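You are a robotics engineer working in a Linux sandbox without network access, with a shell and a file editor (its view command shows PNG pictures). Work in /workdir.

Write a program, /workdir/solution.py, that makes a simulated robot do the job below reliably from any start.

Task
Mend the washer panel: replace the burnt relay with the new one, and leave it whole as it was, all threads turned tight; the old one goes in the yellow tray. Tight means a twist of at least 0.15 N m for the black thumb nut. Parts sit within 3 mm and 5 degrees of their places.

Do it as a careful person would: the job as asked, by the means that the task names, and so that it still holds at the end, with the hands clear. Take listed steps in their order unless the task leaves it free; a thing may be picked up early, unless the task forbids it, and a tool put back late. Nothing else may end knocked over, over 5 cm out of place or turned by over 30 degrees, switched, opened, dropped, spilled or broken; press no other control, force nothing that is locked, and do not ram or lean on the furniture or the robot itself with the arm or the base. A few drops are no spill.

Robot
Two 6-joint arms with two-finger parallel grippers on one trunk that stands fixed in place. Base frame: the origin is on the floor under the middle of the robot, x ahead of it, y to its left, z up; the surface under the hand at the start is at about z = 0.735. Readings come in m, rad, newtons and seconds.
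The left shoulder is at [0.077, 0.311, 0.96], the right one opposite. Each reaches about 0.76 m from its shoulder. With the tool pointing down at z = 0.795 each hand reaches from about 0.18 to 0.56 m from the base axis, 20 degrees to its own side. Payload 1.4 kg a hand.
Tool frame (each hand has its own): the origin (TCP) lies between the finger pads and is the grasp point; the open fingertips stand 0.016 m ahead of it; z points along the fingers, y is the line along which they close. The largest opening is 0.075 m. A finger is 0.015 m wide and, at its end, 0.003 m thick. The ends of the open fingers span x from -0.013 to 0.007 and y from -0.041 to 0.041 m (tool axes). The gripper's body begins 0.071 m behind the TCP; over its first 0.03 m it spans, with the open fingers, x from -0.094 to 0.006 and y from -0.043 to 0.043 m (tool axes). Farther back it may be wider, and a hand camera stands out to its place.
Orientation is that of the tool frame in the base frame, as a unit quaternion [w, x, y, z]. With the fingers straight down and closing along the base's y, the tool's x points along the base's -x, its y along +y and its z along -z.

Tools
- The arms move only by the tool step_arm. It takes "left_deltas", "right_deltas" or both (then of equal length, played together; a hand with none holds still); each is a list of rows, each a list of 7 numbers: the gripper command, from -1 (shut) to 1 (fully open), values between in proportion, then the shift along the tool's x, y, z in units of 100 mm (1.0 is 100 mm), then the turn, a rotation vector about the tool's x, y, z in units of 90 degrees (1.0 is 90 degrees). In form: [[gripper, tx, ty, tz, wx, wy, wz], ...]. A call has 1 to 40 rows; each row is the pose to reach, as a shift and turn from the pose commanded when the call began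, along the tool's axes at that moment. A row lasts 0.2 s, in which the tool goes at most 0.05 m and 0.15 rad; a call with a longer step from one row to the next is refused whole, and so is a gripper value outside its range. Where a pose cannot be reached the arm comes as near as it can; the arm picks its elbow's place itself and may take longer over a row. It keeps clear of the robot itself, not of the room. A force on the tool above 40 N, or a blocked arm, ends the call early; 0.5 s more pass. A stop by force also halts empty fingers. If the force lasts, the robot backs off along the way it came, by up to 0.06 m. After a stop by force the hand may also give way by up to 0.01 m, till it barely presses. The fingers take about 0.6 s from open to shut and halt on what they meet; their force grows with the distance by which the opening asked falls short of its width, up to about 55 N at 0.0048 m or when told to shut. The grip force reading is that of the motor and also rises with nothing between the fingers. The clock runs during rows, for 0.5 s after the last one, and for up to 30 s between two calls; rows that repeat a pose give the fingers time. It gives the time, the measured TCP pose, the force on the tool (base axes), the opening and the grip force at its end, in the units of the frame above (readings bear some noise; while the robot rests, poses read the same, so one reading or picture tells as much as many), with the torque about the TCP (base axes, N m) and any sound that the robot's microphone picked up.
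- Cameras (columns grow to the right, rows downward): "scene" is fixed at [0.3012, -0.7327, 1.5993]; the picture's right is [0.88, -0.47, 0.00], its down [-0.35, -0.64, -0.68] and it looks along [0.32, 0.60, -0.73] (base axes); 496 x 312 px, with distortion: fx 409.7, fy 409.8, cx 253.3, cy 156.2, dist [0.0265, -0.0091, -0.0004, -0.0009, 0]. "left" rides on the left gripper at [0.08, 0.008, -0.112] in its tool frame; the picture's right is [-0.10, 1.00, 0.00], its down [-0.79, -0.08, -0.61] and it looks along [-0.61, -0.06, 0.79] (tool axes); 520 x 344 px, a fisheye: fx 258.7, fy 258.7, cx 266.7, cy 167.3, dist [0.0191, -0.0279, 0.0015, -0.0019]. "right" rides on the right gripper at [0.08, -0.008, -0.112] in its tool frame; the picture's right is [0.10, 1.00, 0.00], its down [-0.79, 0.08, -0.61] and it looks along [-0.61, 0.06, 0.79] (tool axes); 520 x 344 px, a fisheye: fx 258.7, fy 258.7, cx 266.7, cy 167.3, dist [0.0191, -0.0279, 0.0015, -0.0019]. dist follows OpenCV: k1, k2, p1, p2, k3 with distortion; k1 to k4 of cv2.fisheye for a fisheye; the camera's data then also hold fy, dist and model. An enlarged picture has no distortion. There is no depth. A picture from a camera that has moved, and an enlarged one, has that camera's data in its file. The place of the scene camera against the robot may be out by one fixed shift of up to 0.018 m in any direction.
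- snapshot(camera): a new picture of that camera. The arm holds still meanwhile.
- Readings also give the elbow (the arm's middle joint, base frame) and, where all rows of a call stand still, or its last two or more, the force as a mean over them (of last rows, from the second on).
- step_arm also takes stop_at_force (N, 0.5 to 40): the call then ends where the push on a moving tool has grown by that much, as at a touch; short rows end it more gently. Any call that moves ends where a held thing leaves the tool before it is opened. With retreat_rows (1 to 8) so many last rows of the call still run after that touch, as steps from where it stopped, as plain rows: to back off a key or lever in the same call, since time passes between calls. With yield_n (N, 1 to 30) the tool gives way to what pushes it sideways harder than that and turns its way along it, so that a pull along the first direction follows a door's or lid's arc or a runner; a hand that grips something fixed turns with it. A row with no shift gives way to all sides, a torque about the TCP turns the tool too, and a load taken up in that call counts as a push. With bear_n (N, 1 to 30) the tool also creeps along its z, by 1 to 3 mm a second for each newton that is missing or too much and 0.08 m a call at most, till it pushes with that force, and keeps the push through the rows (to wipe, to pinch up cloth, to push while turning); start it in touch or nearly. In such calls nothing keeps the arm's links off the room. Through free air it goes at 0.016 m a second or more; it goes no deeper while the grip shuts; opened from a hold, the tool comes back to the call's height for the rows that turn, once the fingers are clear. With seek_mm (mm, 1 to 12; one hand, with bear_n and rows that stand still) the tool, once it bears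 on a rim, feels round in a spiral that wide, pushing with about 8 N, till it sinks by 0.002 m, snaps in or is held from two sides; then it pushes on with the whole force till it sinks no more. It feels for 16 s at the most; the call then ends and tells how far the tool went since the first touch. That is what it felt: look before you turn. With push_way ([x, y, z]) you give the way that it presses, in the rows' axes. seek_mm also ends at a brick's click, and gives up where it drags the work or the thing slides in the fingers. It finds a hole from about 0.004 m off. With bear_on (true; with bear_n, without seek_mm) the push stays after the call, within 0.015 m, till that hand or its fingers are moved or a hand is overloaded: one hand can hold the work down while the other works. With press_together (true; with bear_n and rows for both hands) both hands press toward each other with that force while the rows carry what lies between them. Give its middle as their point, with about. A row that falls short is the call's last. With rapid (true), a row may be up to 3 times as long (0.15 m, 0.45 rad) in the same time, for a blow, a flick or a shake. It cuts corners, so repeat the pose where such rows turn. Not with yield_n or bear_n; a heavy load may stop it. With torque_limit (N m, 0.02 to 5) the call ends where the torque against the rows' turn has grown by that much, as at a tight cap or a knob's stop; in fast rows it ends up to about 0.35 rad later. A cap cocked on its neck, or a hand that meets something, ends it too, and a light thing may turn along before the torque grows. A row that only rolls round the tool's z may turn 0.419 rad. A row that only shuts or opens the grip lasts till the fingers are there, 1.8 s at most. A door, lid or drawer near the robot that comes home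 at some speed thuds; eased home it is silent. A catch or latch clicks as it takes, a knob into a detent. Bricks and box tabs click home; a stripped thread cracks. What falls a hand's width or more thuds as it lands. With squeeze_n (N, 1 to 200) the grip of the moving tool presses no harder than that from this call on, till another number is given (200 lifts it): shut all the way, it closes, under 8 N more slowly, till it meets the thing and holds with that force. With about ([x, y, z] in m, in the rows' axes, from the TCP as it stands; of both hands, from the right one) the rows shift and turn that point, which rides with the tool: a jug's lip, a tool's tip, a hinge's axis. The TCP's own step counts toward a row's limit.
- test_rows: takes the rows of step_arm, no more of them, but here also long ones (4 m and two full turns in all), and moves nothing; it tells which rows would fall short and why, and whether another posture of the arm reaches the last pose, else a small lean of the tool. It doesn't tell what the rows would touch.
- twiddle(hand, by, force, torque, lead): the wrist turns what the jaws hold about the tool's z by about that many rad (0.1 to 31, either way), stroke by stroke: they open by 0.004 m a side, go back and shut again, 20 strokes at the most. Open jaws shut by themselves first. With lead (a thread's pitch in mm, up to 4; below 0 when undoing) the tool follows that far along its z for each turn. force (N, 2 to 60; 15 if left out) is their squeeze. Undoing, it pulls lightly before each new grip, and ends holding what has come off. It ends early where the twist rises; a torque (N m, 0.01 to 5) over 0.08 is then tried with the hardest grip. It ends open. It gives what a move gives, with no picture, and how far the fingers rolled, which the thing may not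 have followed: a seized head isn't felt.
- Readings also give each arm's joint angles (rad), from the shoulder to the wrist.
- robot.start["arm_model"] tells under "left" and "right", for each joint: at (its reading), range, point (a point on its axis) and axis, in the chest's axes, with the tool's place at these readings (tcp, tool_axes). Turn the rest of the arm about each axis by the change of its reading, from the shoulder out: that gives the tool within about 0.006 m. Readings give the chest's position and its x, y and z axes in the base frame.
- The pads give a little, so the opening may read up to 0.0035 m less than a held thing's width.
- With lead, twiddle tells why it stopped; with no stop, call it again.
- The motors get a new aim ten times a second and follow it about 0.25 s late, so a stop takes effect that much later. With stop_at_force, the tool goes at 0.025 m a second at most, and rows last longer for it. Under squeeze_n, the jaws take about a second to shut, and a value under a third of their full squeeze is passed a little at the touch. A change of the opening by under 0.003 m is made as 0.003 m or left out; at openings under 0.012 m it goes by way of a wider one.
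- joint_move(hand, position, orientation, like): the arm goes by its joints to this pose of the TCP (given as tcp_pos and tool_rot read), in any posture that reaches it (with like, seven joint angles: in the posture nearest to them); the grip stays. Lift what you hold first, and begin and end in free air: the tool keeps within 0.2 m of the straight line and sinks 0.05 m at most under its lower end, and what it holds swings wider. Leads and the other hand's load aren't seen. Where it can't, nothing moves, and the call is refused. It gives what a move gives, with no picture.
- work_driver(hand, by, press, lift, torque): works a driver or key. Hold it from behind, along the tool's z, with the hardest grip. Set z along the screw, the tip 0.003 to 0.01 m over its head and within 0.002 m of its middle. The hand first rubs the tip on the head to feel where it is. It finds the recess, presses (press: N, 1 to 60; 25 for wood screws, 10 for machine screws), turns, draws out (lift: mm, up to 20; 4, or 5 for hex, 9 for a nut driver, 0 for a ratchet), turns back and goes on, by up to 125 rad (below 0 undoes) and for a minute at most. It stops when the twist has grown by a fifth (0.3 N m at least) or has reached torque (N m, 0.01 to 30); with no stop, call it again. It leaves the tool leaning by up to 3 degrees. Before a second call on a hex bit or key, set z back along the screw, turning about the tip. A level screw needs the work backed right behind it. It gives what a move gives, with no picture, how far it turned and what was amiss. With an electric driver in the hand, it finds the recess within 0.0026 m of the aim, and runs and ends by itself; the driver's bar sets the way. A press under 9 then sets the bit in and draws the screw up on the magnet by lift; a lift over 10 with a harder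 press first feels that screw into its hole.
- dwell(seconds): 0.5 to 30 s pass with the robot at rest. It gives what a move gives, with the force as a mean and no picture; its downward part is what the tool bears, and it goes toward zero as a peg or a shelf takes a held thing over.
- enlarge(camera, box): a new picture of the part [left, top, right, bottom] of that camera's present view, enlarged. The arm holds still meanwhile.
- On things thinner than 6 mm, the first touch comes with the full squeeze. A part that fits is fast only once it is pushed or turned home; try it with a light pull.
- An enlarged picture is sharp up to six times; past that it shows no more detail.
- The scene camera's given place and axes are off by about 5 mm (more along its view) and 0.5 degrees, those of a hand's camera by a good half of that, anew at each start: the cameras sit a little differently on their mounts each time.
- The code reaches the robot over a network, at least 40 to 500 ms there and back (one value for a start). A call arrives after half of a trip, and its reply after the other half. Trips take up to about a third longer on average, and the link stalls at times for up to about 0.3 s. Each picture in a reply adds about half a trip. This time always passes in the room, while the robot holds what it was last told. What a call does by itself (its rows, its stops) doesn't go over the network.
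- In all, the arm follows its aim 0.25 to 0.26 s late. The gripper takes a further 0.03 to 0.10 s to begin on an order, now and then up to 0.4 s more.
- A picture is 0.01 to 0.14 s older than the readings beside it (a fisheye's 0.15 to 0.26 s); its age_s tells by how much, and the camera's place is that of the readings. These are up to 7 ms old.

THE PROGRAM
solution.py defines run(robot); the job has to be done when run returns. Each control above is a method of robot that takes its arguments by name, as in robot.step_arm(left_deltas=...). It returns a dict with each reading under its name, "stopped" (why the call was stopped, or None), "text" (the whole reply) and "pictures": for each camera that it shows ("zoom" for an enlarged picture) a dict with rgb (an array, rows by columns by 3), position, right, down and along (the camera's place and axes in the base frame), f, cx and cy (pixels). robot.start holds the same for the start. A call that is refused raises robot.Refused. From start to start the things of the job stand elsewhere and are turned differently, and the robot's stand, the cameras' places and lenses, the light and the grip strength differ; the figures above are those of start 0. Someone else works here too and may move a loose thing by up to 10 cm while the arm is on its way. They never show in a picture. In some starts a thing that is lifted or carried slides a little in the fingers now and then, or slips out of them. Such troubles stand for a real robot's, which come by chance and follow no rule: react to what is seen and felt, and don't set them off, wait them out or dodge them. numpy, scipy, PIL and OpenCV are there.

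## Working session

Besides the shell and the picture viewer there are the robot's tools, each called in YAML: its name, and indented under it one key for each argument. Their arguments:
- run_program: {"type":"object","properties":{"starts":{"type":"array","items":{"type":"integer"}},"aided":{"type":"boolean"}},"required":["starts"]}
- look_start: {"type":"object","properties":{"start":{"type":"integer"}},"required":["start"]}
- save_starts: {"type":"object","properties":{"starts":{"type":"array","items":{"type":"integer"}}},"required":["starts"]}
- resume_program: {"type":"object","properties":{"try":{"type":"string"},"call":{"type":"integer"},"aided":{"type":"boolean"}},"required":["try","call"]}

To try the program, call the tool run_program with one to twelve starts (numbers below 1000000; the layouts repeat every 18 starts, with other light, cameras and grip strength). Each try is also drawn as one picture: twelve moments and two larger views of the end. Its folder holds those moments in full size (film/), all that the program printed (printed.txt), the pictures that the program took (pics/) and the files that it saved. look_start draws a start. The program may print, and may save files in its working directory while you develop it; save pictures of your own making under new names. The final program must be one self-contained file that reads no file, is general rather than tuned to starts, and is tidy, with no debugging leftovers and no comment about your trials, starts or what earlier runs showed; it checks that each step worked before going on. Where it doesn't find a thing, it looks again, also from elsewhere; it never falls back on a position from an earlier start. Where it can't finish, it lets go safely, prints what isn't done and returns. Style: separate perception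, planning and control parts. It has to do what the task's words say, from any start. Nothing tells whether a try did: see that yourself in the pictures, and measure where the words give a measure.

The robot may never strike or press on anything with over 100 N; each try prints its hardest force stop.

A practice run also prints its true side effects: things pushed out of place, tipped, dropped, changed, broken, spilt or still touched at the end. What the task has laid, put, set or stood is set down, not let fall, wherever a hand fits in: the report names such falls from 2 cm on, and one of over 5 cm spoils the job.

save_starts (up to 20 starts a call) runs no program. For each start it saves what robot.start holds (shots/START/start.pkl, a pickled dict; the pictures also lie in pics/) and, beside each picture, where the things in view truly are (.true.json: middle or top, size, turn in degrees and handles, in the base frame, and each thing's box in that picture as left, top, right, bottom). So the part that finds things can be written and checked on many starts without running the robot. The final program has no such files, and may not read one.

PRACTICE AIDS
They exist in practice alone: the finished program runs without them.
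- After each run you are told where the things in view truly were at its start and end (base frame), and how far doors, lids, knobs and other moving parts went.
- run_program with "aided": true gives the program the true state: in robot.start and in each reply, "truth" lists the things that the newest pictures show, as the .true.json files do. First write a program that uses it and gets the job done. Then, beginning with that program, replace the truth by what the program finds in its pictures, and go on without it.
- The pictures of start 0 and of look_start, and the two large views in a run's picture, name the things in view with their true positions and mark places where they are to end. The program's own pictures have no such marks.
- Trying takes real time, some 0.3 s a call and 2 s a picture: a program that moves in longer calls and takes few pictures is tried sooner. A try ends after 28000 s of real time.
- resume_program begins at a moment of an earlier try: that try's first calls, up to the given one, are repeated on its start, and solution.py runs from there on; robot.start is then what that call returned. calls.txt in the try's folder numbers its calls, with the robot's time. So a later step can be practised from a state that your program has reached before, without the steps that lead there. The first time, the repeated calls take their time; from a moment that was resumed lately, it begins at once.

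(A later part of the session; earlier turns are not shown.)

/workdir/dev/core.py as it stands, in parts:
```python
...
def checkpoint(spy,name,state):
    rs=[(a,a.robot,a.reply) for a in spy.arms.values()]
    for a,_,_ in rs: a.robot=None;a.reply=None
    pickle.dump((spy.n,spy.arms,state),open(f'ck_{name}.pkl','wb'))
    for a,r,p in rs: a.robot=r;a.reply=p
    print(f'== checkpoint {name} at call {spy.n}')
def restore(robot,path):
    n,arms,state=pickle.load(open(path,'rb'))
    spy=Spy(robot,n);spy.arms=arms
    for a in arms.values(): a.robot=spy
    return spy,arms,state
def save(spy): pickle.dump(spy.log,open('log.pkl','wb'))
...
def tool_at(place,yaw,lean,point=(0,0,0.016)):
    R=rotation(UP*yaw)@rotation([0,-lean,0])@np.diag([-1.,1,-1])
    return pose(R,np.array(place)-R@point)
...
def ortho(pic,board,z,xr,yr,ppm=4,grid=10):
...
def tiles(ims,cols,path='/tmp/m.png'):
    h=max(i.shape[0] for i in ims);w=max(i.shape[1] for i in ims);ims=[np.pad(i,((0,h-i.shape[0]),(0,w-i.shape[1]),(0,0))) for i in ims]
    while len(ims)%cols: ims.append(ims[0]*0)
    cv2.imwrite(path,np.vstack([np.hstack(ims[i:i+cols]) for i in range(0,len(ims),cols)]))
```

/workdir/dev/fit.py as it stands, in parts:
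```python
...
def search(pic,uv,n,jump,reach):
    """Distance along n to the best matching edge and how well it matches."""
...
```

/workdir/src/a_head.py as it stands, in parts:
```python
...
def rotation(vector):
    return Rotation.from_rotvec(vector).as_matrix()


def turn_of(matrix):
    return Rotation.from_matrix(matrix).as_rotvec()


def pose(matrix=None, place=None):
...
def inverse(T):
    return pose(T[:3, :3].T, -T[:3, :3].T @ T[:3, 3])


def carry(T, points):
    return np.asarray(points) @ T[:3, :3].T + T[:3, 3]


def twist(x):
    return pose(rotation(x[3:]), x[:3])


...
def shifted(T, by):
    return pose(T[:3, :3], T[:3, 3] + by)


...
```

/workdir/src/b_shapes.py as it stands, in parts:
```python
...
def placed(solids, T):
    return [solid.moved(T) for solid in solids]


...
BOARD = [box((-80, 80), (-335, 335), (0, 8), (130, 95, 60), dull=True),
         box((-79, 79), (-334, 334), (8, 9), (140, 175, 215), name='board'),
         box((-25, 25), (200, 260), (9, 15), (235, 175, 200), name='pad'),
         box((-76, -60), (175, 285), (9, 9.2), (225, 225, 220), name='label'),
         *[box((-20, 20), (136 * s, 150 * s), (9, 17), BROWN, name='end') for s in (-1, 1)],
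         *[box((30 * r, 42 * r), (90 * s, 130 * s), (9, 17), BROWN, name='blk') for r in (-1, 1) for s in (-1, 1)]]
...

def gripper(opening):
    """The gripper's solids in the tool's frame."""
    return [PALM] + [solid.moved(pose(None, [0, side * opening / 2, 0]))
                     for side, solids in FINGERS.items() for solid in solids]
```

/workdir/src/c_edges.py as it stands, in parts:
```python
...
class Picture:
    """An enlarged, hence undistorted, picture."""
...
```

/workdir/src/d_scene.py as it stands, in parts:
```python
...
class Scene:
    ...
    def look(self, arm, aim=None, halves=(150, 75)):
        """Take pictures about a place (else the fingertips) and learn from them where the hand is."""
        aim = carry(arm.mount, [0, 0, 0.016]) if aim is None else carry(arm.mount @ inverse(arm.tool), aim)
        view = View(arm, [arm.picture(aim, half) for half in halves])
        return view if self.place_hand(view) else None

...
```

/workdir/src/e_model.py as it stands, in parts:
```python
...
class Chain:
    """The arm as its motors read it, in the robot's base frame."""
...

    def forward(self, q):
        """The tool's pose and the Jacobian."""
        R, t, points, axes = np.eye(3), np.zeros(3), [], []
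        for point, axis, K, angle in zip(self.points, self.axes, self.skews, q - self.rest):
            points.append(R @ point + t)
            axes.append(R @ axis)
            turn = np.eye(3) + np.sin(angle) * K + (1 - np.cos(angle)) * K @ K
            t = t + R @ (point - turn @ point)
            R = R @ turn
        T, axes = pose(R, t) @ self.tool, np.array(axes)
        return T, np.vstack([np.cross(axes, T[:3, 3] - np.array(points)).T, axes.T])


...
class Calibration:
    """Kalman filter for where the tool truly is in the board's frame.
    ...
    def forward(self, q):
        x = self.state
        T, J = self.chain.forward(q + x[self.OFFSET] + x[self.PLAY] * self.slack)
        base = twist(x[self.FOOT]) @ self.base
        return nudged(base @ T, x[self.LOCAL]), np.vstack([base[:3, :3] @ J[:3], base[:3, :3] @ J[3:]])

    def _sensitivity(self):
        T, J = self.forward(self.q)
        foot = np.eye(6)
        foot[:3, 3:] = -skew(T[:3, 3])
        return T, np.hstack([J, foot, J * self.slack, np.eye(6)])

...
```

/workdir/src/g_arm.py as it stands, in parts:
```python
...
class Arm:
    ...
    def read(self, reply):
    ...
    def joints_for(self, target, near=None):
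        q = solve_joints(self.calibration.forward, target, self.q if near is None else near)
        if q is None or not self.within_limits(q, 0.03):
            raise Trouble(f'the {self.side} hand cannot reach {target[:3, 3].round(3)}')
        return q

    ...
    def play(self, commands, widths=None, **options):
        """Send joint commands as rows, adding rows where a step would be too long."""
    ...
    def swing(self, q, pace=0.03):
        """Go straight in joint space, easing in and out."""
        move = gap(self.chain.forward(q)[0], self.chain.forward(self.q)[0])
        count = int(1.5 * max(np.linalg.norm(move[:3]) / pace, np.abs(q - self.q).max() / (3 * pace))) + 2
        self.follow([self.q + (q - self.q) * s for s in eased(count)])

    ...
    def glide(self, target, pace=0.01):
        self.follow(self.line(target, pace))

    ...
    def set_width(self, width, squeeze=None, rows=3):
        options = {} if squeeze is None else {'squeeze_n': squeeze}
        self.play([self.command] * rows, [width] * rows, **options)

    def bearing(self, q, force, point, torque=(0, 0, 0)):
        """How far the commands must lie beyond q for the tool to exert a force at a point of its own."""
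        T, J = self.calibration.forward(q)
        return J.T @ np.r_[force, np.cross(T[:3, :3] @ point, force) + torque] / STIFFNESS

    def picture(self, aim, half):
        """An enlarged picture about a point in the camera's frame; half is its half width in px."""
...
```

run_program:
  starts: [9]
  aided: true

```text
start 9: the program ran to its end; ended at 58 s after 22 calls; force stops 0; side effects: none; picture: runs/011_start9/film.png
truly, at the start (base frame, m): white fascia middle [0.48, -0.015, 0.768], turned -90.0 degrees; new relay middle [0.43, 0.197, 0.752], turned -21.0 degrees; black thumb nut middle [0.48, 0.107, 0.787], turned -90.0 degrees; black thumb nut middle [0.48, -0.137, 0.787], turned -90.0 degrees; programme knob middle [0.48, -0.081, 0.789], turned -90.0 degrees; scrap top [0.48, -0.27, 0.748], turned -90.0 degrees; yellow tray middle [0.48, -0.27, 0.755], turned -90.0 degrees; control panel housing middle [0.48, -0.015, 0.768], turned -90.0 degrees; panel kit board middle [0.48, -0.015, 0.743], turned -90.0 degrees; blue t-shirt middle [0.526, 0.467, 0.781], its own corners (two of the hem, then the upper outer ends) [[0.569, 0.565, 0.737], [0.55, 0.533, 0.736], [0.486, 0.564, 0.766], [0.5, 0.563, 0.739]], the middle of its top edge [0.505, 0.408, 0.814], 12% lying open; yellow towel middle [0.509, -0.487, 0.759], its own corners [[0.527, -0.403, 0.738], [0.583, -0.493, 0.74], [0.541, -0.637, 0.748], [0.532, -0.422, 0.775]], 24% lying open
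truly, at the end (base frame, m): white fascia middle [0.48, -0.015, 0.768], turned -90.0 degrees; new relay middle [0.43, 0.197, 0.752], turned -21.0 degrees; black thumb nut middle [0.48, 0.107, 0.787], turned -90.0 degrees; black thumb nut middle [0.48, -0.137, 0.787], turned -90.0 degrees; programme knob middle [0.48, -0.081, 0.789], turned -90.0 degrees; scrap top [0.48, -0.27, 0.748], turned -90.0 degrees; control panel housing middle [0.48, -0.015, 0.768], turned -90.0 degrees; panel kit board middle [0.48, -0.015, 0.743], turned -90.0 degrees; yellow tray middle [0.48, -0.27, 0.755], turned -90.0 degrees; blue t-shirt middle [0.526, 0.467, 0.781], its own corners (two of the hem, then the upper outer ends) [[0.569, 0.565, 0.737], [0.55, 0.533, 0.736], [0.486, 0.564, 0.766], [0.5, 0.563, 0.739]], the middle of its top edge [0.505, 0.408, 0.814], 12% lying open; control panel leaflet middle [0.764, -0.275, 0.868], turned -87.0 degrees; yellow towel middle [0.509, -0.487, 0.759], its own corners [[0.527, -0.403, 0.738], [0.583, -0.493, 0.74], [0.541, -0.637, 0.748], [0.532, -0.422, 0.775]], 24% lying open
0 0 left hand would fall short: row 17, 18, 19, 20, 21, 22, 23, 24, 25, 26, 27, 28, 29 (row 17: the arm would meet the other arm; short by 0.012 m and 0.0 rad; no clear posture reaches the last pose from here)
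0.4 -0.4 left hand would fall short: row 15, 16, 17, 18, 19, 20, 21, 22, 23, 24, 25, 26, 27, 28, 29 (row 15: the arm would meet the other arm; short by 0.005 m and 0.0 rad; no clear posture reaches the last pose from here)
-0.4 0.4 left hand would fall short: row 17, 18, 19, 20, 21, 22, 23, 24, 25, 26, 27, 28, 29 (row 17: the arm would meet the other arm; short by 0.008 m and 0.0 rad; no clear posture reaches the last pose from here)
```

```bash
cd /workdir; cat > /tmp/t.py <<'EOF'
import sys;sys.path.insert(0,'/workdir/dev')
from core import *
out=pickle.load(open('runs/011_start9/hand.pkl','rb'))
ims=[]
for name,w,p,T in out:
    pic=Picture(p);M=inverse(pic.camera)@T
    # plane frame: x = -tool z, y = in-plane
    F=pose(np.array([[0,0,-1],[1,0,0],[0,-1,0]]).T) if name=='y' else pose(np.array([[0,0,-1],[0,1,0],[1,0,0]]).T,[-0.044,0,0])
    ims.append(ortho(pic,M@F,0,(-30,290),(-130,130),ppm=1.8,grid=20))
tiles(ims,4)
EOF
python /tmp/t.py
```

```text
(no output)
```

View /tmp/m.png

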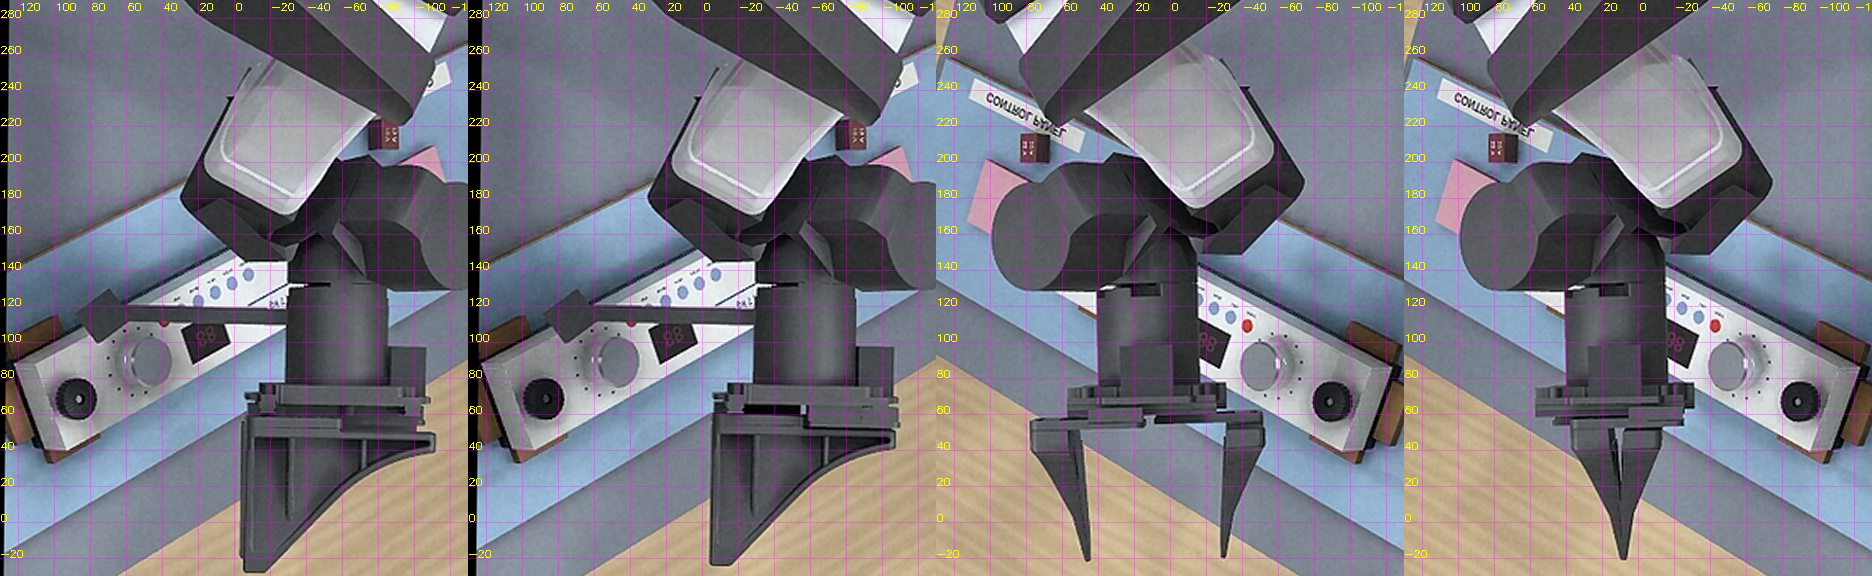

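```bash
cd /workdir; cat >> dev/core.py <<'EOF'
def aimed(place,yaw,lean,toward,point=(0,0,0.016)):
    R=rotation(lean*np.array([np.sin(toward),-np.cos(toward),0]))@rotation(UP*yaw)@np.diag([-1.,1,-1])
    return pose(R,np.array(place)-R@point)
EOF
cat > solution.py <<'EOF'
import sys;sys.path.insert(0,'/workdir/dev')
from core import *
import re
def run(robot):
    arms={s:Arm(robot,s) for s in('left','right')}
    for a in arms.values(): a.calibration=Calibration(a.chain,np.eye(4),a.q)
    a=arms['right'];b=arms['left']
    a.swing(a.joints_for(tool_at([0.42,-0.15,0.85],0,10*DEG)))
    b.swing(b.joints_for(tool_at([0.42,0.15,0.85],0,10*DEG)))
    rng=np.random.default_rng(0);out=[];n=0
    def row(arm,T,g):
        r=inverse(arm.chain.forward(arm.command)[0])@T
        return [float(g),*map(float,r[:3,3]*10),*map(float,turn_of(r[:3,:3])/(np.pi/2))]
    while n<260:
        x=rng.uniform(0.42,0.53);y=rng.uniform(-0.1,0.1);ga,gb=rng.choice([-1,-1,0,1],2)
        la,lb=rng.uniform(0,50*DEG,2);dx=rng.uniform(-0.03,0.03);dz=rng.uniform(-0.06,0.06)
        oa=(rng.uniform(-1.6,1.6)*rng.random(),la,rng.uniform(-0.3,1.6));ob=(rng.uniform(-1.6,1.6)*rng.random(),lb,-rng.uniform(-0.3,1.6))
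        seps=np.arange(0.27,-0.001,-0.007)
        Ta=[aimed([x,y-s/2,0.8],*oa) for s in seps];Tb=[aimed([x+dx,y+s/2,0.8+dz],*ob) for s in seps]
        try:
            qa=[a.q];qb=[b.q]
            for A,B in zip(Ta,Tb): qa.append(a.joints_for(A,qa[-1]));qb.append(b.joints_for(B,qb[-1]))
        except Trouble: continue
        r=robot.test_rows(left_deltas=[row(b,T,gb) for T in Tb],right_deltas=[row(a,T,ga) for T in Ta]);n+=1
        out.append(dict(qa=qa[1:],qb=qb[1:],ga=ga,gb=gb,text=r['text'],r={k:v for k,v in r.items() if k!='pictures'}))
        if n<3: print(r)
    pickle.dump(out,open('clear.pkl','wb'))
EOF
```

```text
(no output)
```

run_program:
  starts: [9]
  aided: true

```text
start 9: the program ran to its end; ended at 102 s after 262 calls; force stops 0; side effects: none; picture: runs/012_start9/film.png
truly, at the start (base frame, m): white fascia middle [0.48, -0.015, 0.768], turned -90.0 degrees; new relay middle [0.43, 0.197, 0.752], turned -21.0 degrees; black thumb nut middle [0.48, 0.107, 0.787], turned -90.0 degrees; black thumb nut middle [0.48, -0.137, 0.787], turned -90.0 degrees; programme knob middle [0.48, -0.081, 0.789], turned -90.0 degrees; scrap top [0.48, -0.27, 0.748], turned -90.0 degrees; yellow tray middle [0.48, -0.27, 0.755], turned -90.0 degrees; control panel housing middle [0.48, -0.015, 0.768], turned -90.0 degrees; panel kit board middle [0.48, -0.015, 0.743], turned -90.0 degrees; blue t-shirt middle [0.526, 0.467, 0.781], its own corners (two of the hem, then the upper outer ends) [[0.569, 0.565, 0.737], [0.55, 0.533, 0.736], [0.486, 0.564, 0.766], [0.5, 0.563, 0.739]], the middle of its top edge [0.505, 0.408, 0.814], 12% lying open; yellow towel middle [0.509, -0.487, 0.759], its own corners [[0.527, -0.403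, 0.738], [0.583, -0.493, 0.74], [0.541, -0.637, 0.748], [0.532, -0.422, 0.775]], 24% lying open
truly, at the end (base frame, m): white fascia middle [0.48, -0.015, 0.768], turned -90.0 degrees; new relay middle [0.43, 0.197, 0.752], turned -21.0 degrees; black thumb nut middle [0.48, 0.107, 0.787], turned -90.0 degrees; black thumb nut middle [0.48, -0.137, 0.787], turned -90.0 degrees; programme knob middle [0.48, -0.081, 0.789], turned -90.0 degrees; scrap top [0.48, -0.27, 0.748], turned -90.0 degrees; yellow tray middle [0.48, -0.27, 0.755], turned -90.0 degrees; control panel housing middle [0.48, -0.015, 0.768], turned -90.0 degrees; panel kit board middle [0.48, -0.015, 0.743], turned -90.0 degrees; blue t-shirt middle [0.526, 0.467, 0.781], its own corners (two of the hem, then the upper outer ends) [[0.569, 0.565, 0.737], [0.55, 0.533, 0.736], [0.486, 0.564, 0.766], [0.5, 0.563, 0.739]], the middle of its top edge [0.505, 0.408, 0.814], 12% lying open; yellow towel middle [0.509, -0.487, 0.759], its own corners [[0.527, -0.403, 0.738], [0.583, -0.493, 0.74], [0.541, -0.637, 0.748], [0.532, -0.422, 0.775]], 24% lying open; control panel leaflet middle [0.764, -0.275, 0.868], turned -87.0 degrees
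], [0.541, -0.637, 0.748]], 'top_z': 0.811, 'own_corners': [[0.527, -0.403, 0.738], [0.583, -0.493, 0.74], [0.541, -0.637, 0.748], [0.532, -0.422, 0.775]], 'lies_open': 0.24}, {'name': 'control panel leaflet', 'centre': [0.764, -0.275, 0.868], 'size': [0.42, 0.193, 0.265], 'yaw': -87.0, 'tilt': 0, 'foot_top_z': [0.735, 1.0]}], 'pictures': {}}
{'stopped': None, 'text': 'every row is in reach', 'every row is in reach': '', 'truth': [{'name': 'white fascia', 'centre': [0.48, -0.015, 0.768], 'size': [0.27, 0.058, 0.024], 'yaw': -90.0, 'tilt': 0, 'foot_top_z': [0.756, 0.78]}, {'name': 'new relay', 'centre': [0.43, 0.197, 0.752], 'size': [0.021, 0.016, 0.017], 'yaw': -21.0, 'tilt': 0, 'foot_top_z': [0.744, 0.761]}, {'name': 'black thumb nut', 'centre': [0.48, 0.107, 0.787], 'size': [0.025, 0.025, 0.014], 'yaw': -90.0, 'tilt': 0, 'foot_top_z': [0.78, 0.794]}, {'name': 'black thumb nut', 'centre': [0.48, -0.137, 0.787], 'size': [0.025, 0.025, 0.014], 'yaw': -90.0, 'tilt': 0, 'foot_top_z': [0.78, 0.794]}, {'name': 'programme knob', 'centre': [0.48, -0.081, 0.789], 'size': [0.032, 0.032, 0.018], 'yaw': -90.0, 'tilt': 0, 'foot_top_z': [0.78, 0.798]}, {'name': 'scrap', 'top': [0.48, -0.27, 0.748], 'size': [0.094, 0.074], 'yaw': -90.0}, {'name': 'yellow tray', 'centre': [0.48, -0.27, 0.755], 'size': [0.1, 0.08, 0.022], 'yaw': -90.0, 'tilt': 0, 'foot_top_z': [0.744, 0.766]}, {'name': 'control panel housing', 'centre': [0.48, -0.015, 0.768], 'size': [0.27, 0.058, 0.048], 'yaw': -90.0, 'tilt': 0, 'foot_top_z': [0.744, 0.792]}, {'name': 'panel kit board', 'centre': [0.48, -0.015, 0.743], 'size': [0.67, 0.16, 0.017], 'yaw': -90.0, 'tilt': 0, 'foot_top_z': [0.735, 0.752]}, {'name': 'blue t-shirt', 'centre': [0.526, 0.467, 0.781], 'corners': [[0.431, 0.547, 0.74], [0.409, 0.421, 0.745], [0.612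, 0.379, 0.803], [0.628, 0.562, 0.75]], 'top_z': 0.876, 'own_corners': [[0.569, 0.565, 0.737], [0.55, 0.533, 0.736], [0.486, 0.564, 0.766], [0.5, 0.563, 0.739]], 'lies_open': 0.12, 'neck': [0.505, 0.408, 0.814]}, {'name': 'yellow towel', 'centre': [0.509, -0.487, 0.759], 'corners': [[0.549, -0.372, 0.742], [0.439, -0.42, 0.749], [0.492, -0.63, 0.753], [0.541, -0.637, 0.748]], 'top_z': 0.811, 'own_corners': [[0.527, -0.403, 0.738], [0.583, -0.493, 0.74], [0.541, -0.637, 0.748], [0.532, -0.422, 0.775]], 'lies_open': 0.24}, {'name': 'control panel leaflet', 'centre': [0.764, -0.275, 0.868], 'size': [0.42, 0.193, 0.265], 'yaw': -87.0, 'tilt': 0, 'foot_top_z': [0.735, 1.0]}], 'pictures': {}}
```

```bash
cd /workdir; python - <<'EOF'
import pickle,collections,re
o=pickle.load(open('runs/012_start9/clear.pkl','rb'))
c=collections.Counter(re.sub(r'[\d\., ]{2,}',' #',e['text'])[:170] for e in o)
for k,v in c.most_common(12): print(v,k)
EOF
```

```text
232 every row is in reach
13 left hand would fall short: row #(row #: the arm would meet the other arm; short by #m and #rad; another posture of the arm reaches the last pose)
7 right hand would fall short: row #(row #: the arm would meet the other arm; short by #m and #rad; another posture of the arm reaches the last pose)
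4 right hand would fall short: row #(row #: the arm would meet the other arm; short by #m and #rad; no clear posture reaches the last pose from here; it does with the tool 
4 left hand would fall short: row #(row #: the arm would meet the other arm; short by #m and #rad; no clear posture reaches the last pose from here; it does with the tool t
```

```bash
cd /workdir; cat > solution.py <<'EOF'
import sys;sys.path.insert(0,'/workdir/dev')
from core import *
import re
def run(robot):
    arms={s:Arm(robot,s) for s in('left','right')}
    for a in arms.values(): a.calibration=Calibration(a.chain,np.eye(4),a.q)
    a=arms['right'];b=arms['left']
    b.swing(b.joints_for(tool_at([0.42,0.28,0.90],0,10*DEG)))
    rng=np.random.default_rng(0);out=[];n=0
    def row(arm,T,g):
        r=inverse(arm.chain.forward(arm.command)[0])@T
        return [float(g),*map(float,r[:3,3]*10),*map(float,turn_of(r[:3,:3])/(np.pi/2))]
    while n<16:
        x=rng.uniform(0.42,0.5);y=rng.uniform(-0.1,0.0)
        oa=(rng.uniform(-1.6,1.6)*rng.random(),rng.uniform(0,40*DEG),rng.uniform(-0.3,1.6))
        try: q=a.joints_for(aimed([x,y,0.87],*oa))
        except Trouble: continue
        a.swing(q);a.set_width([0,0.04,0.075][n%3]);n+=1;m=0
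        if n%4==0: b.set_width(0.075-b.width)
        while m<20:
            dx=rng.uniform(-0.03,0.03);dz=rng.uniform(-0.06,0.06);gb=rng.choice([-1,1])
            ob=(rng.uniform(-1.6,1.6)*rng.random(),rng.uniform(0,50*DEG),-rng.uniform(-0.3,1.6))
            Tb=[aimed([x+dx,y+s,0.87+dz],*ob) for s in np.arange(0.25,-0.02,-0.007)]
            try:
                qb=[b.q]
                for B in Tb: qb.append(b.joints_for(B,qb[-1]))
            except Trouble: continue
            r=robot.test_rows(left_deltas=[row(b,T,gb) for T in Tb]);m+=1
            out.append(dict(qa=a.q,qca=a.command,qb=qb[1:],wa=a.opening,wb=b.opening,gb=gb,text=r['text']))
    pickle.dump(out,open('clear.pkl','wb'))
EOF
```

```text
(no output)
```

run_program:
  starts: [9]
  aided: true

```text
start 9: the program ran to its end; ended at 206 s after 357 calls; force stops 0; side effects: none; picture: runs/013_start9/film.png
truly, at the start (base frame, m): white fascia middle [0.48, -0.015, 0.768], turned -90.0 degrees; new relay middle [0.43, 0.197, 0.752], turned -21.0 degrees; black thumb nut middle [0.48, 0.107, 0.787], turned -90.0 degrees; black thumb nut middle [0.48, -0.137, 0.787], turned -90.0 degrees; programme knob middle [0.48, -0.081, 0.789], turned -90.0 degrees; scrap top [0.48, -0.27, 0.748], turned -90.0 degrees; yellow tray middle [0.48, -0.27, 0.755], turned -90.0 degrees; control panel housing middle [0.48, -0.015, 0.768], turned -90.0 degrees; panel kit board middle [0.48, -0.015, 0.743], turned -90.0 degrees; blue t-shirt middle [0.526, 0.467, 0.781], its own corners (two of the hem, then the upper outer ends) [[0.569, 0.565, 0.737], [0.55, 0.533, 0.736], [0.486, 0.564, 0.766], [0.5, 0.563, 0.739]], the middle of its top edge [0.505, 0.408, 0.814], 12% lying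 open; yellow towel middle [0.509, -0.487, 0.759], its own corners [[0.527, -0.403, 0.738], [0.583, -0.493, 0.74], [0.541, -0.637, 0.748], [0.532, -0.422, 0.775]], 24% lying open
truly, at the end (base frame, m): white fascia middle [0.48, -0.015, 0.768], turned -90.0 degrees; new relay middle [0.43, 0.197, 0.752], turned -21.0 degrees; black thumb nut middle [0.48, 0.107, 0.787], turned -90.0 degrees; black thumb nut middle [0.48, -0.137, 0.787], turned -90.0 degrees; programme knob middle [0.48, -0.081, 0.789], turned -90.0 degrees; scrap top [0.48, -0.27, 0.748], turned -90.0 degrees; control panel housing middle [0.48, -0.015, 0.768], turned -90.0 degrees; panel kit board middle [0.48, -0.015, 0.743], turned -90.0 degrees; yellow tray middle [0.48, -0.27, 0.755], turned -90.0 degrees; blue t-shirt middle [0.526, 0.467, 0.781], its own corners (two of the hem, then the upper outer ends) [[0.569, 0.565, 0.737], [0.55, 0.533, 0.736], [0.486, 0.564, 0.766], [0.5, 0.563, 0.739]], the middle of its top edge [0.505, 0.408, 0.814], 12% lying open; control panel leaflet middle [0.764, -0.275, 0.868], turned -87.0 degrees; yellow towel middle [0.509, -0.487, 0.759], its own corners [[0.527, -0.403, 0.738], [0.583, -0.493, 0.74], [0.541, -0.637, 0.748], [0.532, -0.422, 0.775]], 24% lying open
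```

```bash
cd /workdir; cat > /tmp/t.py <<'EOF'
import sys;sys.path.insert(0,'/workdir/dev')
from core import *
import re
from scipy.optimize import least_squares
st=pickle.load(open('shots/9/start.pkl','rb'))
ch={s:Chain(st,s) for s in('left','right')}
def frames(c,q):
    R,t,P,A=np.eye(3),np.zeros(3),[],[]
    for point,axis,K,angle in zip(c.points,c.axes,c.skews,q-c.rest):
        P.append(R@point+t);A.append(R@axis)
        turn=np.eye(3)+np.sin(angle)*K+(1-np.cos(angle))*K@K
        t=t+R@(point-turn@point);R=R@turn
    return pose(R,t)@c.tool,np.array(P),np.array(A)
for s in ch:
    T,P,A=frames(ch[s],np.array([0,.3,1.6,1.3,1.5708,0]));print(carry(inverse(T),P)*1000,A@T[:3,:3])
o=pickle.load(open('runs/013_start9/clear.pkl','rb'))
D=[]
for e in o:
    m=re.search(r'\(row (\d+): the arm would meet the other arm; short by ([\d.]+) m and ([\d.]+)',e['text'])
    if not m: continue
    k=int(m[1])-1;sh=float(m[2])
    if k<2: continue
    q=e['qb'][k]+(e['qb'][k-1]-e['qb'][k])*sh/0.007
    D.append((frames(ch['right'],e['qca']),frames(ch['left'],q),e['wa'],e['wb'],(e['gb']+1)*.0375,sh))
print(len(D),np.percentile([d[5] for d in D],[0,25,50,75,100]))
pickle.dump(D,open('/tmp/D.pkl','wb'))
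EOF
python /tmp/t.py
```

```text
[[ 288.8834   -0.0328   50.3303]
 [ 271.2919   -0.0406    8.3312]
 [ 208.1934   -0.0497 -247.9985]
 [ -44.0098   -0.0071 -240.2727]
 [ -83.49      0.0146 -166.3272]
 [ -43.9499   -0.0229 -130.9672]] [[-0.0584 -0.      0.9983]
 [ 0.      1.      0.    ]
 [ 0.      1.      0.    ]
 [ 0.      1.      0.    ]
 [-1.      0.      0.    ]
 [ 0.     -0.     -1.    ]]
[[ 288.9216   -0.0267   50.2828]
 [ 271.3431   -0.0324    8.285 ]
 [ 208.1503    0.0561 -248.0683]
 [ -43.9455    0.0732 -240.2938]
 [ -83.4433    0.0487 -166.3231]
 [ -43.9526    0.0362 -130.9901]] [[ 0.0584  0.0001 -0.9983]
 [ 0.0001  1.      0.0001]
 [ 0.0001  1.      0.0001]
 [ 0.0001  1.      0.0001]
 [ 1.     -0.     -0.    ]
 [ 0.     -0.      1.    ]]
246 [0.003 0.005 0.006 0.008 0.01 ]
```

```bash
cd /workdir; cat > /tmp/t2.py <<'EOF'
import sys;sys.path.insert(0,'/workdir/dev')
from core import *
from scipy.optimize import least_squares
D=pickle.load(open('/tmp/D.pkl','rb'))
names='tip mid root0 root1 root2 body motor cam stalk j5a j5b j4a j4b fore'.split()
r0=np.array([8,18,22,22,18,45,32,18,8,35,35,35,35,35.])
def spheres(F,w,side):
    T,P,A=F;w=w*500
    L=[(0,s*w,8,0) for s in(-1,1)]+[(-10,s*(w+6),-20,1) for s in(-1,1)]+[(x,s*(w+10),-58,k) for x,k in((-15,2),(-50,3),(-85,4)) for s in(-1,1)]+[(-44,0,-90,5),(-44,0,-130,6),(80,8*side,-115,7),(40,4*side,-120,8)]
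    L=np.array(L);C=carry(T,L[:,:3]*MM);k=list(L[:,3].astype(int))
    out=A[4]*-side*-1 if False else None
    u=P[4]-P[5];u=A[4]*np.sign(u@A[4])
    C=np.vstack([C,P[4]-0.02*u,P[4]+0.025*u,P[3]+0.02*A[3],P[3]-0.02*A[3],P[3]+(P[2]-P[3])*.2,P[3]+(P[2]-P[3])*.4]);k+=[9,10,11,12,13,13]
    return C*1000,np.array(k)
for mode in('cur','row','open','shut'):
    M=[]
    for Fa,Fb,wa,wb,gb,sh in D:
        Ca,ka=spheres(Fa,{'open':.075,'shut':0}.get(mode,wa),-1);Cb,kb=spheres(Fb,{'cur':wb,'row':gb,'open':.075,'shut':0}[mode],1)
        M.append(np.linalg.norm(Ca[:,None]-Cb[None],axis=2))
    M=np.array(M)
    def f(r): return (M-r[ka][:,None]-r[kb][None]).reshape(len(M),-1).min(1)
    print(mode,'raw',np.percentile(f(r0),[0,5,25,50,75,95,100]).round(0))
    s=least_squares(lambda r:np.r_[f(r),0.2*(r-r0)],r0,loss='soft_l1',f_scale=3)
    print('   fit',np.percentile(f(s.x),[0,5,25,50,75,95,100]).round(0),dict(zip(names,s.x.round(0).tolist())))
EOF
python /tmp/t2.py
```

```text
cur raw [-54. -45. -25. -13.  -1.   5.  11.]
   fit [-13.  -5.  -2.  -0.   3.   7.  13.] {'tip': 7.0, 'mid': 3.0, 'root0': 4.0, 'root1': 4.0, 'root2': 9.0, 'body': 6.0, 'motor': 32.0, 'cam': 12.0, 'stalk': -1.0, 'j5a': 33.0, 'j5b': 36.0, 'j4a': 35.0, 'j4b': 36.0, 'fore': 27.0}
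row raw [-56. -43. -26. -14.  -2.   5.  32.]
   fit [-16.  -6.  -3.  -0.   3.   8.  51.] {'tip': 6.0, 'mid': 5.0, 'root0': 3.0, 'root1': 4.0, 'root2': 8.0, 'body': 10.0, 'motor': 32.0, 'cam': 13.0, 'stalk': 11.0, 'j5a': 34.0, 'j5b': 36.0, 'j4a': 35.0, 'j4b': 36.0, 'fore': 14.0}
open raw [-56. -46. -32. -23. -13.  -1.   8.]
   fit [-20.  -6.  -3.  -0.   3.   7.  15.] {'tip': 7.0, 'mid': -4.0, 'root0': 8.0, 'root1': 1.0, 'root2': 7.0, 'body': 7.0, 'motor': 31.0, 'cam': 12.0, 'stalk': 9.0, 'j5a': 33.0, 'j5b': 36.0, 'j4a': 35.0, 'j4b': 35.0, 'fore': 14.0}
shut raw [-50. -28. -12.  -3.   2.   9.  32.]
   fit [-13.  -6.  -3.  -0.   3.  11.  51.] {'tip': 4.0, 'mid': 11.0, 'root0': 7.0, 'root1': 2.0, 'root2': 9.0, 'body': -4.0, 'motor': 33.0, 'cam': 12.0, 'stalk': 14.0, 'j5a': 33.0, 'j5b': 36.0, 'j4a': 36.0, 'j4b': 36.0, 'fore': 26.0}
```

```bash
cd /workdir; python - <<'EOF'
import re
s=open('src/e_model.py').read()
s=s.replace('''    def forward(self, q):
        """The tool's pose and the Jacobian."""
        R, t, points, axes = np.eye(3), np.zeros(3), [], []''','''    def links(self, q):
        """The tool's pose, a point on each joint's axis, and the axes."""
        R, t, points, axes = np.eye(3), np.zeros(3), [], []''')
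s=s.replace('''        T, axes = pose(R, t) @ self.tool, np.array(axes)
        return T, np.vstack([np.cross(axes, T[:3, 3] - np.array(points)).T, axes.T])
''','''        return pose(R, t) @ self.tool, np.array(points), np.array(axes)

    def forward(self, q):
        """The tool's pose and the Jacobian."""
        T, points, axes = self.links(q)
        return T, np.vstack([np.cross(axes, T[:3, 3] - points).T, axes.T])
''')
s=s.replace('''    def _sensitivity(self):''','''    def balls(self, q, opening):
        """Centres and radii of balls that cover the hand and the forearm."""
        T, points, axes = self.chain.links(q + self.state[self.OFFSET])
        fingers = [(x, side * (y + opening / 2 / MM), z, r) for x, y, z, r in FINGER_BALLS for side in (-1, 1)]
        hand = np.array(fingers + BODY_BALLS) * MM
        motor = axes[4] * np.sign(axes[4] @ (points[4] - points[5]))
        arm = [points[4] - 0.02 * motor, points[4] + 0.025 * motor, points[3] - 0.02 * axes[3], points[3] + 0.02 * axes[3],
               *[points[3] + s * (points[2] - points[3]) for s in (0.2, 0.4, 0.6)]]
        centres = carry(twist(self.state[self.FOOT]) @ self.base, np.vstack([carry(T, hand[:, :3]), arm]))
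        return centres, np.r_[hand[:, 3], [0.036] * len(arm)]

    def _sensitivity(self):''')
open('src/e_model.py','w').write(s)
s=open('src/b_shapes.py').read()
s=s.replace('''

def gripper(opening):''','''FINGER_BALLS = [(0, 2, 2, 7), (-12, 3, -4, 7), (-2, 4, -14, 9), (-22, 4, -14, 8), (-4, 7, -32, 12), (-26, 6, -32, 12),
                (-46, 6, -34, 11), (-8, 11, -56, 16), (-36, 11, -56, 16), (-64, 10, -56, 16), (-90, 8, -58, 13)]
BODY_BALLS = [*[(x, y, -78, 16) for x in (-6, -44, -84) for y in (-30, 30)], (-88, 0, -96, 16),
              (-44, 0, -100, 31), (-44, 0, -132, 32), (80, 0, -115, 24), (45, 0, -120, 10), (10, 0, -120, 10)]


def gripper(opening):''')
open('src/b_shapes.py','w').write(s)
EOF
cat > src/f_plan.py <<'EOF'
# ======================================================================================
# Planning: poses and clearance
# ======================================================================================

TIP = np.array([0.0, 0.0, 0.016])


def aimed(place, yaw, lean, toward, point=TIP):
    """The tool pointing down, turned by yaw, then leant to point toward a bearing, with its point at a place."""
    R = rotation(lean * np.array([np.sin(toward), -np.cos(toward), 0])) @ rotation(UP * yaw) @ np.diag([-1.0, 1, -1])
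    return pose(R, np.array(place) - R @ point)


def apart(one, other):
    """The least distance between two sets of balls."""
    return (np.linalg.norm(one[0][:, None] - other[0], axis=2) - one[1][:, None] - other[1]).min()


def clear_of(balls, solids):
    """A lower bound of the distance between balls and solids."""
    centres, radii = balls
    return min(((centres @ solid.normals.T + solid.offsets).max(1) - radii).min() for solid in solids)


EOF
python - <<'EOF'
s=open('/workdir/dev/core.py').read()
i=s.index('def aimed');open('/workdir/dev/core.py','w').write(s[:i])
EOF
cat > /tmp/t.py <<'EOF'
import sys;sys.path.insert(0,'/workdir/dev')
from core import *
import itertools
n,arms,sc=pickle.load(open('runs/009_start9/ck_knob.pkl','rb'))
a,b=arms['right'],arms['left']
A=a.calibration.balls(a.q,0.05)
up=a.joints_for(shifted(a.tool,[0,0,0.05]));A2=a.calibration.balls(up,0.032)
sol=BOARD+[s for p in sc.parts for s in placed(p.solids,p.pose)]
t=time.time()
for y in(-38,-20,0,20,40):
    res=[]
    for yaw,lean,tw in itertools.product(np.arange(-90,91,30),(20,30,40,50),(-30,-50,-70,-90)):
        T=aimed([0.008,y*MM,0.045],yaw*DEG,lean*DEG,tw*DEG)
        try:q=b.joints_for(T)
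        except Trouble: continue
        B=b.calibration.balls(q,0)
        res.append((round(min(apart(A,B),apart(A2,B))*1000),round(clear_of(B,sol)*1000),int(yaw),lean,tw,(b.bearing(q,-UP*25,TIP)).round(2)))
    print(y)
    for lean in(20,30,40,50):
        r=sorted([x for x in res if x[3]==lean],key=lambda x:-x[0])[:1];print('  ',r)
print(time.time()-t)
EOF
python /tmp/t.py
```

```text
-38
   [(-19, 6, 30, 20, -90, array([ 0.  ,  0.16,  0.08,  0.05,  0.22, -0.03]))]
   [(-13, 4, 60, 30, -50, array([ 0.  ,  0.16,  0.1 ,  0.3 ,  0.16, -0.05]))]
   [(3, 0, 60, 40, -90, array([ 0.  ,  0.16,  0.09,  0.16,  0.34, -0.04]))]
   [(14, -21, 60, 50, -90, array([ 0.  ,  0.16,  0.09,  0.18,  0.36, -0.04]))]
-20
   [(-16, 5, 60, 20, -30, array([ 0.  ,  0.16,  0.1 ,  0.23,  0.09, -0.04]))]
   [(0, 4, 60, 30, -70, array([ 0.  ,  0.16,  0.09,  0.22,  0.24, -0.04]))]
   [(17, -6, 60, 40, -70, array([ 0.  ,  0.16,  0.09,  0.28,  0.26, -0.05]))]
   [(25, -21, 60, 50, -90, array([ 0.  ,  0.15,  0.08,  0.16,  0.37, -0.04]))]
0
   [(-2, 5, 60, 20, -50, array([ 0.  ,  0.16,  0.09,  0.2 ,  0.16, -0.04]))]
   [(17, 4, 60, 30, -50, array([ 0.  ,  0.16,  0.1 ,  0.29,  0.17, -0.05]))]
   [(37, -8, 60, 40, -70, array([ 0.  ,  0.15,  0.09,  0.26,  0.27, -0.05]))]
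   [(41, 0, 30, 50, -90, array([ 0.  ,  0.15,  0.08,  0.1 ,  0.37, -0.07]))]
20
   [(15, 6, 30, 20, -70, array([ 0.  ,  0.15,  0.08,  0.09,  0.19, -0.04]))]
   [(34, 5, 60, 30, -70, array([ 0.  ,  0.15,  0.09,  0.2 ,  0.25, -0.04]))]
   [(55, -2, 60, 40, -70, array([ 0.  ,  0.15,  0.09,  0.24,  0.28, -0.05]))]
   [(59, -13, 60, 50, -90, array([ 0.  ,  0.15,  0.08,  0.11,  0.39, -0.04]))]
40
   [(34, 6, 30, 20, -70, array([ 0.  ,  0.15,  0.08,  0.08,  0.2 , -0.04]))]
   [(53, 5, 60, 30, -70, array([ 0.  ,  0.15,  0.09,  0.18,  0.26, -0.04]))]
   [(74, -1, 60, 40, -70, array([ 0.  ,  0.14,  0.09,  0.23,  0.29, -0.05]))]
   [(76, 0, 30, 50, -90, array([ 0.  ,  0.14,  0.07,  0.05,  0.38, -0.07]))]
1.2426557540893555
```

```bash
cd /workdir; cat > solution.py <<'EOF'
import sys;sys.path.insert(0,'/workdir/dev')
from core import *
def run(robot):
  spy,arms,sc=restore(robot,'/workdir/runs/009_start9/ck_knob.pkl')
  try:
    a=arms['right'];b=arms['left']
    S=np.array([0.008,0.012,0.045]);T=aimed(S,60*DEG,35*DEG,-60*DEG)
    b.set_width(0)
    b.swing(b.joints_for(shifted(T,[0,0.04,0.06])));sc.look(b)
    b.glide(shifted(T,[0,0,0.012]));sc.look(b)
    b.glide(shifted(T,[0,0,0.003]));print('miss',gap(T,b.tool)*1000)
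    q0=b.q.copy();t0=b.tool
    for F in(4,8,14,22):
        if F==14: q0=b.q.copy()
        b.play([q0+b.bearing(q0,-UP*F,TIP)]*3)
        print(F,'tip',(carry(b.tool,TIP)*1000).round(1),'moved',(gap(b.tool,t0)*1000).round(1),'force',b.force,'err',((b.command-b.q)*1000).round(1))
    sc.look(b);print('tip',(carry(b.tool,TIP)*1000).round(1))
    a.set_width(0,40,rows=5);print('open',a.opening,a.reply['right_finger_force'],a.force)
    q0=a.q.copy();t0=a.tool;t1=b.tool
    for F in(4,8,10,12,14,16,18,20,23,26,30):
        cmd=q0+a.bearing(q0,np.array([0,0,F]),np.array([0,0,.01]))
        a.play([cmd]*3);b.read(a.reply)
        print(F,'moved',(gap(a.tool,t0)*1000).round(1),'force',a.force,'open',a.opening,'err',((a.command-a.q)*1000).round(1),'helper',(gap(b.tool,t1)*1000).round(1)[:3],b.force)
        a.picture(carry(a.mount,[0,0,0.016]),100)
        if gap(a.tool,t0)[2]>0.015: break
    a.glide(shifted(t0,[0,0,0.04]))
    sc.knob.pose=None
    sc.look(a);b.picture(carry(b.mount,[0,0,0.016]),150)
    checkpoint(spy,'pulled',sc)
  finally: save(spy)
EOF
```

```text
(no output)
```

resume_program:
  try: "009_start9"
  call: 29
  aided: true

```text
start 9: the program ran to its end; ended at 85 s after 37 calls; force stops 0; side effects: cp fascia is still touched; cp knob is still touched; picture: runs/014_start9/film.png
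truly, at the start (base frame, m): white fascia middle [0.48, -0.015, 0.768], turned -90.0 degrees; new relay middle [0.43, 0.197, 0.752], turned -21.0 degrees; black thumb nut middle [0.48, 0.107, 0.787], turned -90.0 degrees; black thumb nut middle [0.48, -0.137, 0.787], turned -90.0 degrees; programme knob middle [0.48, -0.081, 0.789], turned -90.0 degrees; scrap top [0.48, -0.27, 0.748], turned -90.0 degrees; yellow tray middle [0.48, -0.27, 0.755], turned -90.0 degrees; control panel housing middle [0.48, -0.015, 0.768], turned -90.0 degrees; panel kit board middle [0.48, -0.015, 0.743], turned -90.0 degrees; blue t-shirt middle [0.526, 0.467, 0.781], its own corners (two of the hem, then the upper outer ends) [[0.569, 0.565, 0.737], [0.55, 0.533, 0.736], [0.486, 0.564, 0.766], [0.5, 0.563, 0.739]], the middle of its top edge [0.505, 0.408, 0.814], 12% lying open; yellow towel middle [0.509, -0.487, 0.759], its own corners [[0.527, -0.403, 0.738], [0.583, -0.493, 0.74], [0.541, -0.637, 0.748], [0.532, -0.422, 0.775]], 24% lying open
truly, at the end (base frame, m): white fascia middle [0.478, -0.019, 0.782], turned -92.0 degrees; new relay middle [0.43, 0.197, 0.752], turned -21.0 degrees; black thumb nut middle [0.485, 0.104, 0.791], turned -92.0 degrees; black thumb nut middle [0.475, -0.139, 0.811], turned -92.0 degrees; programme knob middle [0.478, -0.083, 0.809], turned -89.0 degrees; scrap top [0.48, -0.27, 0.748], turned -90.0 degrees; control panel housing middle [0.478, -0.019, 0.782], turned -92.0 degrees; panel kit board middle [0.48, -0.015, 0.743], turned -90.0 degrees; yellow tray middle [0.48, -0.27, 0.755], turned -90.0 degrees; control panel leaflet middle [0.764, -0.275, 0.868], turned -87.0 degrees; yellow towel middle [0.509, -0.487, 0.759],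 its own corners [[0.527, -0.403, 0.738], [0.583, -0.493, 0.74], [0.541, -0.637, 0.748], [0.532, -0.422, 0.775]], 24% lying open
: the arm was blocked (hand on something outside); the commanded pose is now the measured one
22 tip [ 6.2 15.1 46. ] moved [ 0.1  2.  -2.6 11.3 -0.5  4.1] force [ 0.11 -0.38 19.11] err [  1.  135.1  80.8 243.3 196.6 -47. ]
   look left n=763 share=0.86 surprise [-0.  -1.8  2.4 -9.4 -1.7 -2.9] [0.09 0.04 0.1  1.29 2.92 0.8 ]
tip [ 6.2 13.1 48.5]
   [44] step_arm: None {'stops so far': 1}
open 0.031 36.5 [-0.28  0.02  0.04]
   [45] step_arm: None {'stops so far': 1}
4 moved [ 0.3  0.1  0.9  0.6 -1.5 -0. ] force [-0.36 -0.39 -3.16] open 0.031 err [  0.3 -20.2 -12.4 -10.   -0.1   0. ] helper [ 0.1 -1.1  1.6] [0.25 0.24 2.53]
   [47] step_arm: None {'stops so far': 1}
8 moved [ 0.6  0.2  1.6  1.4 -2.7 -0.1] force [ 1.82  1.07 -6.09] open 0.031 err [  0.7 -41.3 -24.2 -19.9   0.   -0. ] helper [ 0.2 -1.1  1.7] [0.4  0.12 2.43]
   [49] step_arm: None {'stops so far': 1}
10 moved [ 1.1  0.4  2.1  2.2 -4.5 -0.2] force [ 1.88  0.74 -7.54] open 0.031 err [  1.1 -52.  -29.7 -23.9  -0.1   0. ] helper [ 0.  -1.1  1.4] [0.46 0.29 2.72]
   [51] step_arm: None {'stops so far': 1}
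12 moved [ 1.6  0.6  2.9  2.5 -6.8 -0.3] force [ 1.71  1.05 -8.46] open 0.031 err [  0.4 -61.8 -35.1 -28.7  -1.2   0.1] helper [ 0.2 -1.1  1.6] [ 0.67 -0.24  2.46]
   [53] step_arm: None {'stops so far': 1}
14 moved [ 1.9  0.7  3.5  3.3 -8.5 -0.5] force [ 1.68  1.01 -9.81] open 0.031 err [  1.5 -71.7 -41.3 -32.9  -1.4   0.1] helper [ 0.2 -1.1  1.8] [0.23 0.41 2.63]
   [55] step_arm: None {'stops so far': 1}
16 moved [ 2.4  0.8  5.6  2.  -8.4 -0.6] force [ -3.1   -1.59 -11.98] open 0.031 err [  0.3 -82.1 -40.4 -46.5  -3.   -0. ] helper [ 0.2 -1.8  2.7] [0.3  1.12 3.31]
   [57] step_arm: None {'stops so far': 1}
18 moved [  3.    1.    7.5   3.6 -11.9  -0.7] force [  1.57   0.91 -12.42] open 0.031 err [  0.9 -89.6 -45.8 -52.   -3.3   0.1] helper [ 0.4 -2.2  3.6] [0.38 1.31 3.61]
   [59] step_arm: None {'stops so far': 1}
20 moved [  3.5   1.2   8.4   4.  -13.4  -0.7] force [ -0.47  -0.21 -13.81] open 0.031 err [   0.8 -100.   -49.9  -58.2   -3.7    0.2] helper [ 0.4 -2.3  3.9] [0.28 1.51 3.39]
   [61] step_arm: None {'stops so far': 1}
23 moved [  7.5   2.7  17.3   9.9 -32.4  -1.7] force [ -1.92  -1.43 -14.91] open 0.031 err [   0.7 -102.7  -49.2  -70.    -7.4    0.1] helper [ 2.5 -2.   8.7] [-0.2   2.17  4.81]
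   [63] step_arm: None {'stops so far': 1}
   look right n=535 share=0.66 surprise [   0.8   -0.1  -21.1   73.  -115.2   39.2] [0.09 0.1  0.16 2.19 1.77 1.22]
== checkpoint pulled at call 66
```

```bash
cd /workdir; head -14 runs/014_start9/printed.txt; python - <<'EOF'
import pickle
L=pickle.load(open('/workdir/runs/014_start9/log.pkl','rb'))
import numpy as np
for e in L[:14]:
    if e['kind']=='step_arm': print(e['n'],np.round(list(e['kw'].values())[0][-1],2),len(list(e['kw'].values())[0]),e['r']['time_s'],e['r']['stopped'],e['r']['left_ft_force'],e['r']['left_tcp_pos'])
EOF
```

```text
   look left n=484 share=0.89 surprise [ 0.1  0.7 -0.2 -1.7 -2.   1.2] [0.29 0.23 0.17 2.9  3.64 1.52]
   look left n=696 share=0.87 surprise [ 0.3  0.6  0.  -1.3  0.2  0.1] [0.13 0.06 0.11 1.68 3.51 1.04]
miss [ 1.8748 -0.8934 -3.733  -2.9244 -4.8094 -0.6695]
4 tip [ 5.9 13.7 47.5] moved [-0.1  0.7 -1.2  4.   1.3  1.5] force [ 1.76 -0.72  2.58] err [ 1.1 22.9 14.7 43.1 32.8 -7.6]
8 tip [ 5.9 14.9 45.8] moved [-0.1  1.8 -2.8 10.5  2.4  3.6] force [ 2.55 -1.08  5.35] err [  2.2  45.1  29.9  85.4  63.2 -14.3]
14 tip [ 4.  16.3 42.6] moved [-2.   3.1 -5.9 19.   9.6  4. ] force [ 1.54 -0.68 12.04] err [ -0.9  81.6  50.2 148.1 120.4 -27.9]
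   [41] step_arm: stopped in row 4 (left hand): the arm was blocked (hand on something outside); the commanded pose is now the measured one {'stops so far': 1, 'stopped in row 4 (left hand)': 'the arm was blocked (hand on something outside); the commanded pose is now the measured one'}
   STOPPED stopped in row 4 (left hand): the arm was blocked (hand on something outside); the commanded pose is now the measured one
22 tip [ 6.2 15.1 46. ] moved [ 0.1  2.  -2.6 11.3 -0.5  4.1] force [ 0.11 -0.38 19.11] err [  1.  135.1  80.8 243.3 196.6 -47. ]
   look left n=763 share=0.86 surprise [-0.  -1.8  2.4 -9.4 -1.7 -2.9] [0.09 0.04 0.1  1.29 2.92 0.8 ]
tip [ 6.2 13.1 48.5]
   [44] step_arm: None {'stops so far': 1}
open 0.031 36.5 [-0.28  0.02  0.04]
   [45] step_arm: None {'stops so far': 1}
30 [-1.  0.  0.  0.  0.  0.  0.] 3 40.0 None [2.5, -0.9, -0.5] [0.4251, 0.1347, 0.9116]
31 [-1.   -0.69 -0.53  0.82  0.28  0.06 -0.98] 30 46.8 None [-0.1, 0.2, 0.5] [0.4847, 0.0489, 0.8599]
34 [-1.    0.16  0.09  0.6   0.   -0.    0.  ] 14 51.3 None [-1.7, 1.9, 0.9] [0.4841, 0.0072, 0.8144]
37 [-1.   -0.01  0.09  0.09 -0.01 -0.    0.  ] 6 54.1 None [0.0, 0.9, 2.1] [0.4825, 0.0049, 0.8069]
38 [-1.   -0.1   0.23  0.05 -0.05 -0.02 -0.01] 3 55.5 None [2.1, -0.5, 2.7] [0.4826, 0.0059, 0.8057]
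39 [-1.   -0.11  0.25  0.1  -0.05 -0.03 -0.01] 3 56.9 None [4.5, -1.9, 5.1] [0.4828, 0.0071, 0.804]
40 [-1.   -0.17  0.4   0.15 -0.08 -0.04 -0.01] 4 58.5 None [1.6, 0.0, 12.3] [0.4807, 0.0079, 0.8009]
41 [-1.   -0.18  0.5   0.19 -0.1  -0.05 -0.01] 4 60.5 stopped in row 4 (left hand): the arm was blocked (hand on something outside); the commanded pose is now the measured one [-0.1, 1.9, 3.6] [0.483, 0.007, 0.8048]
```

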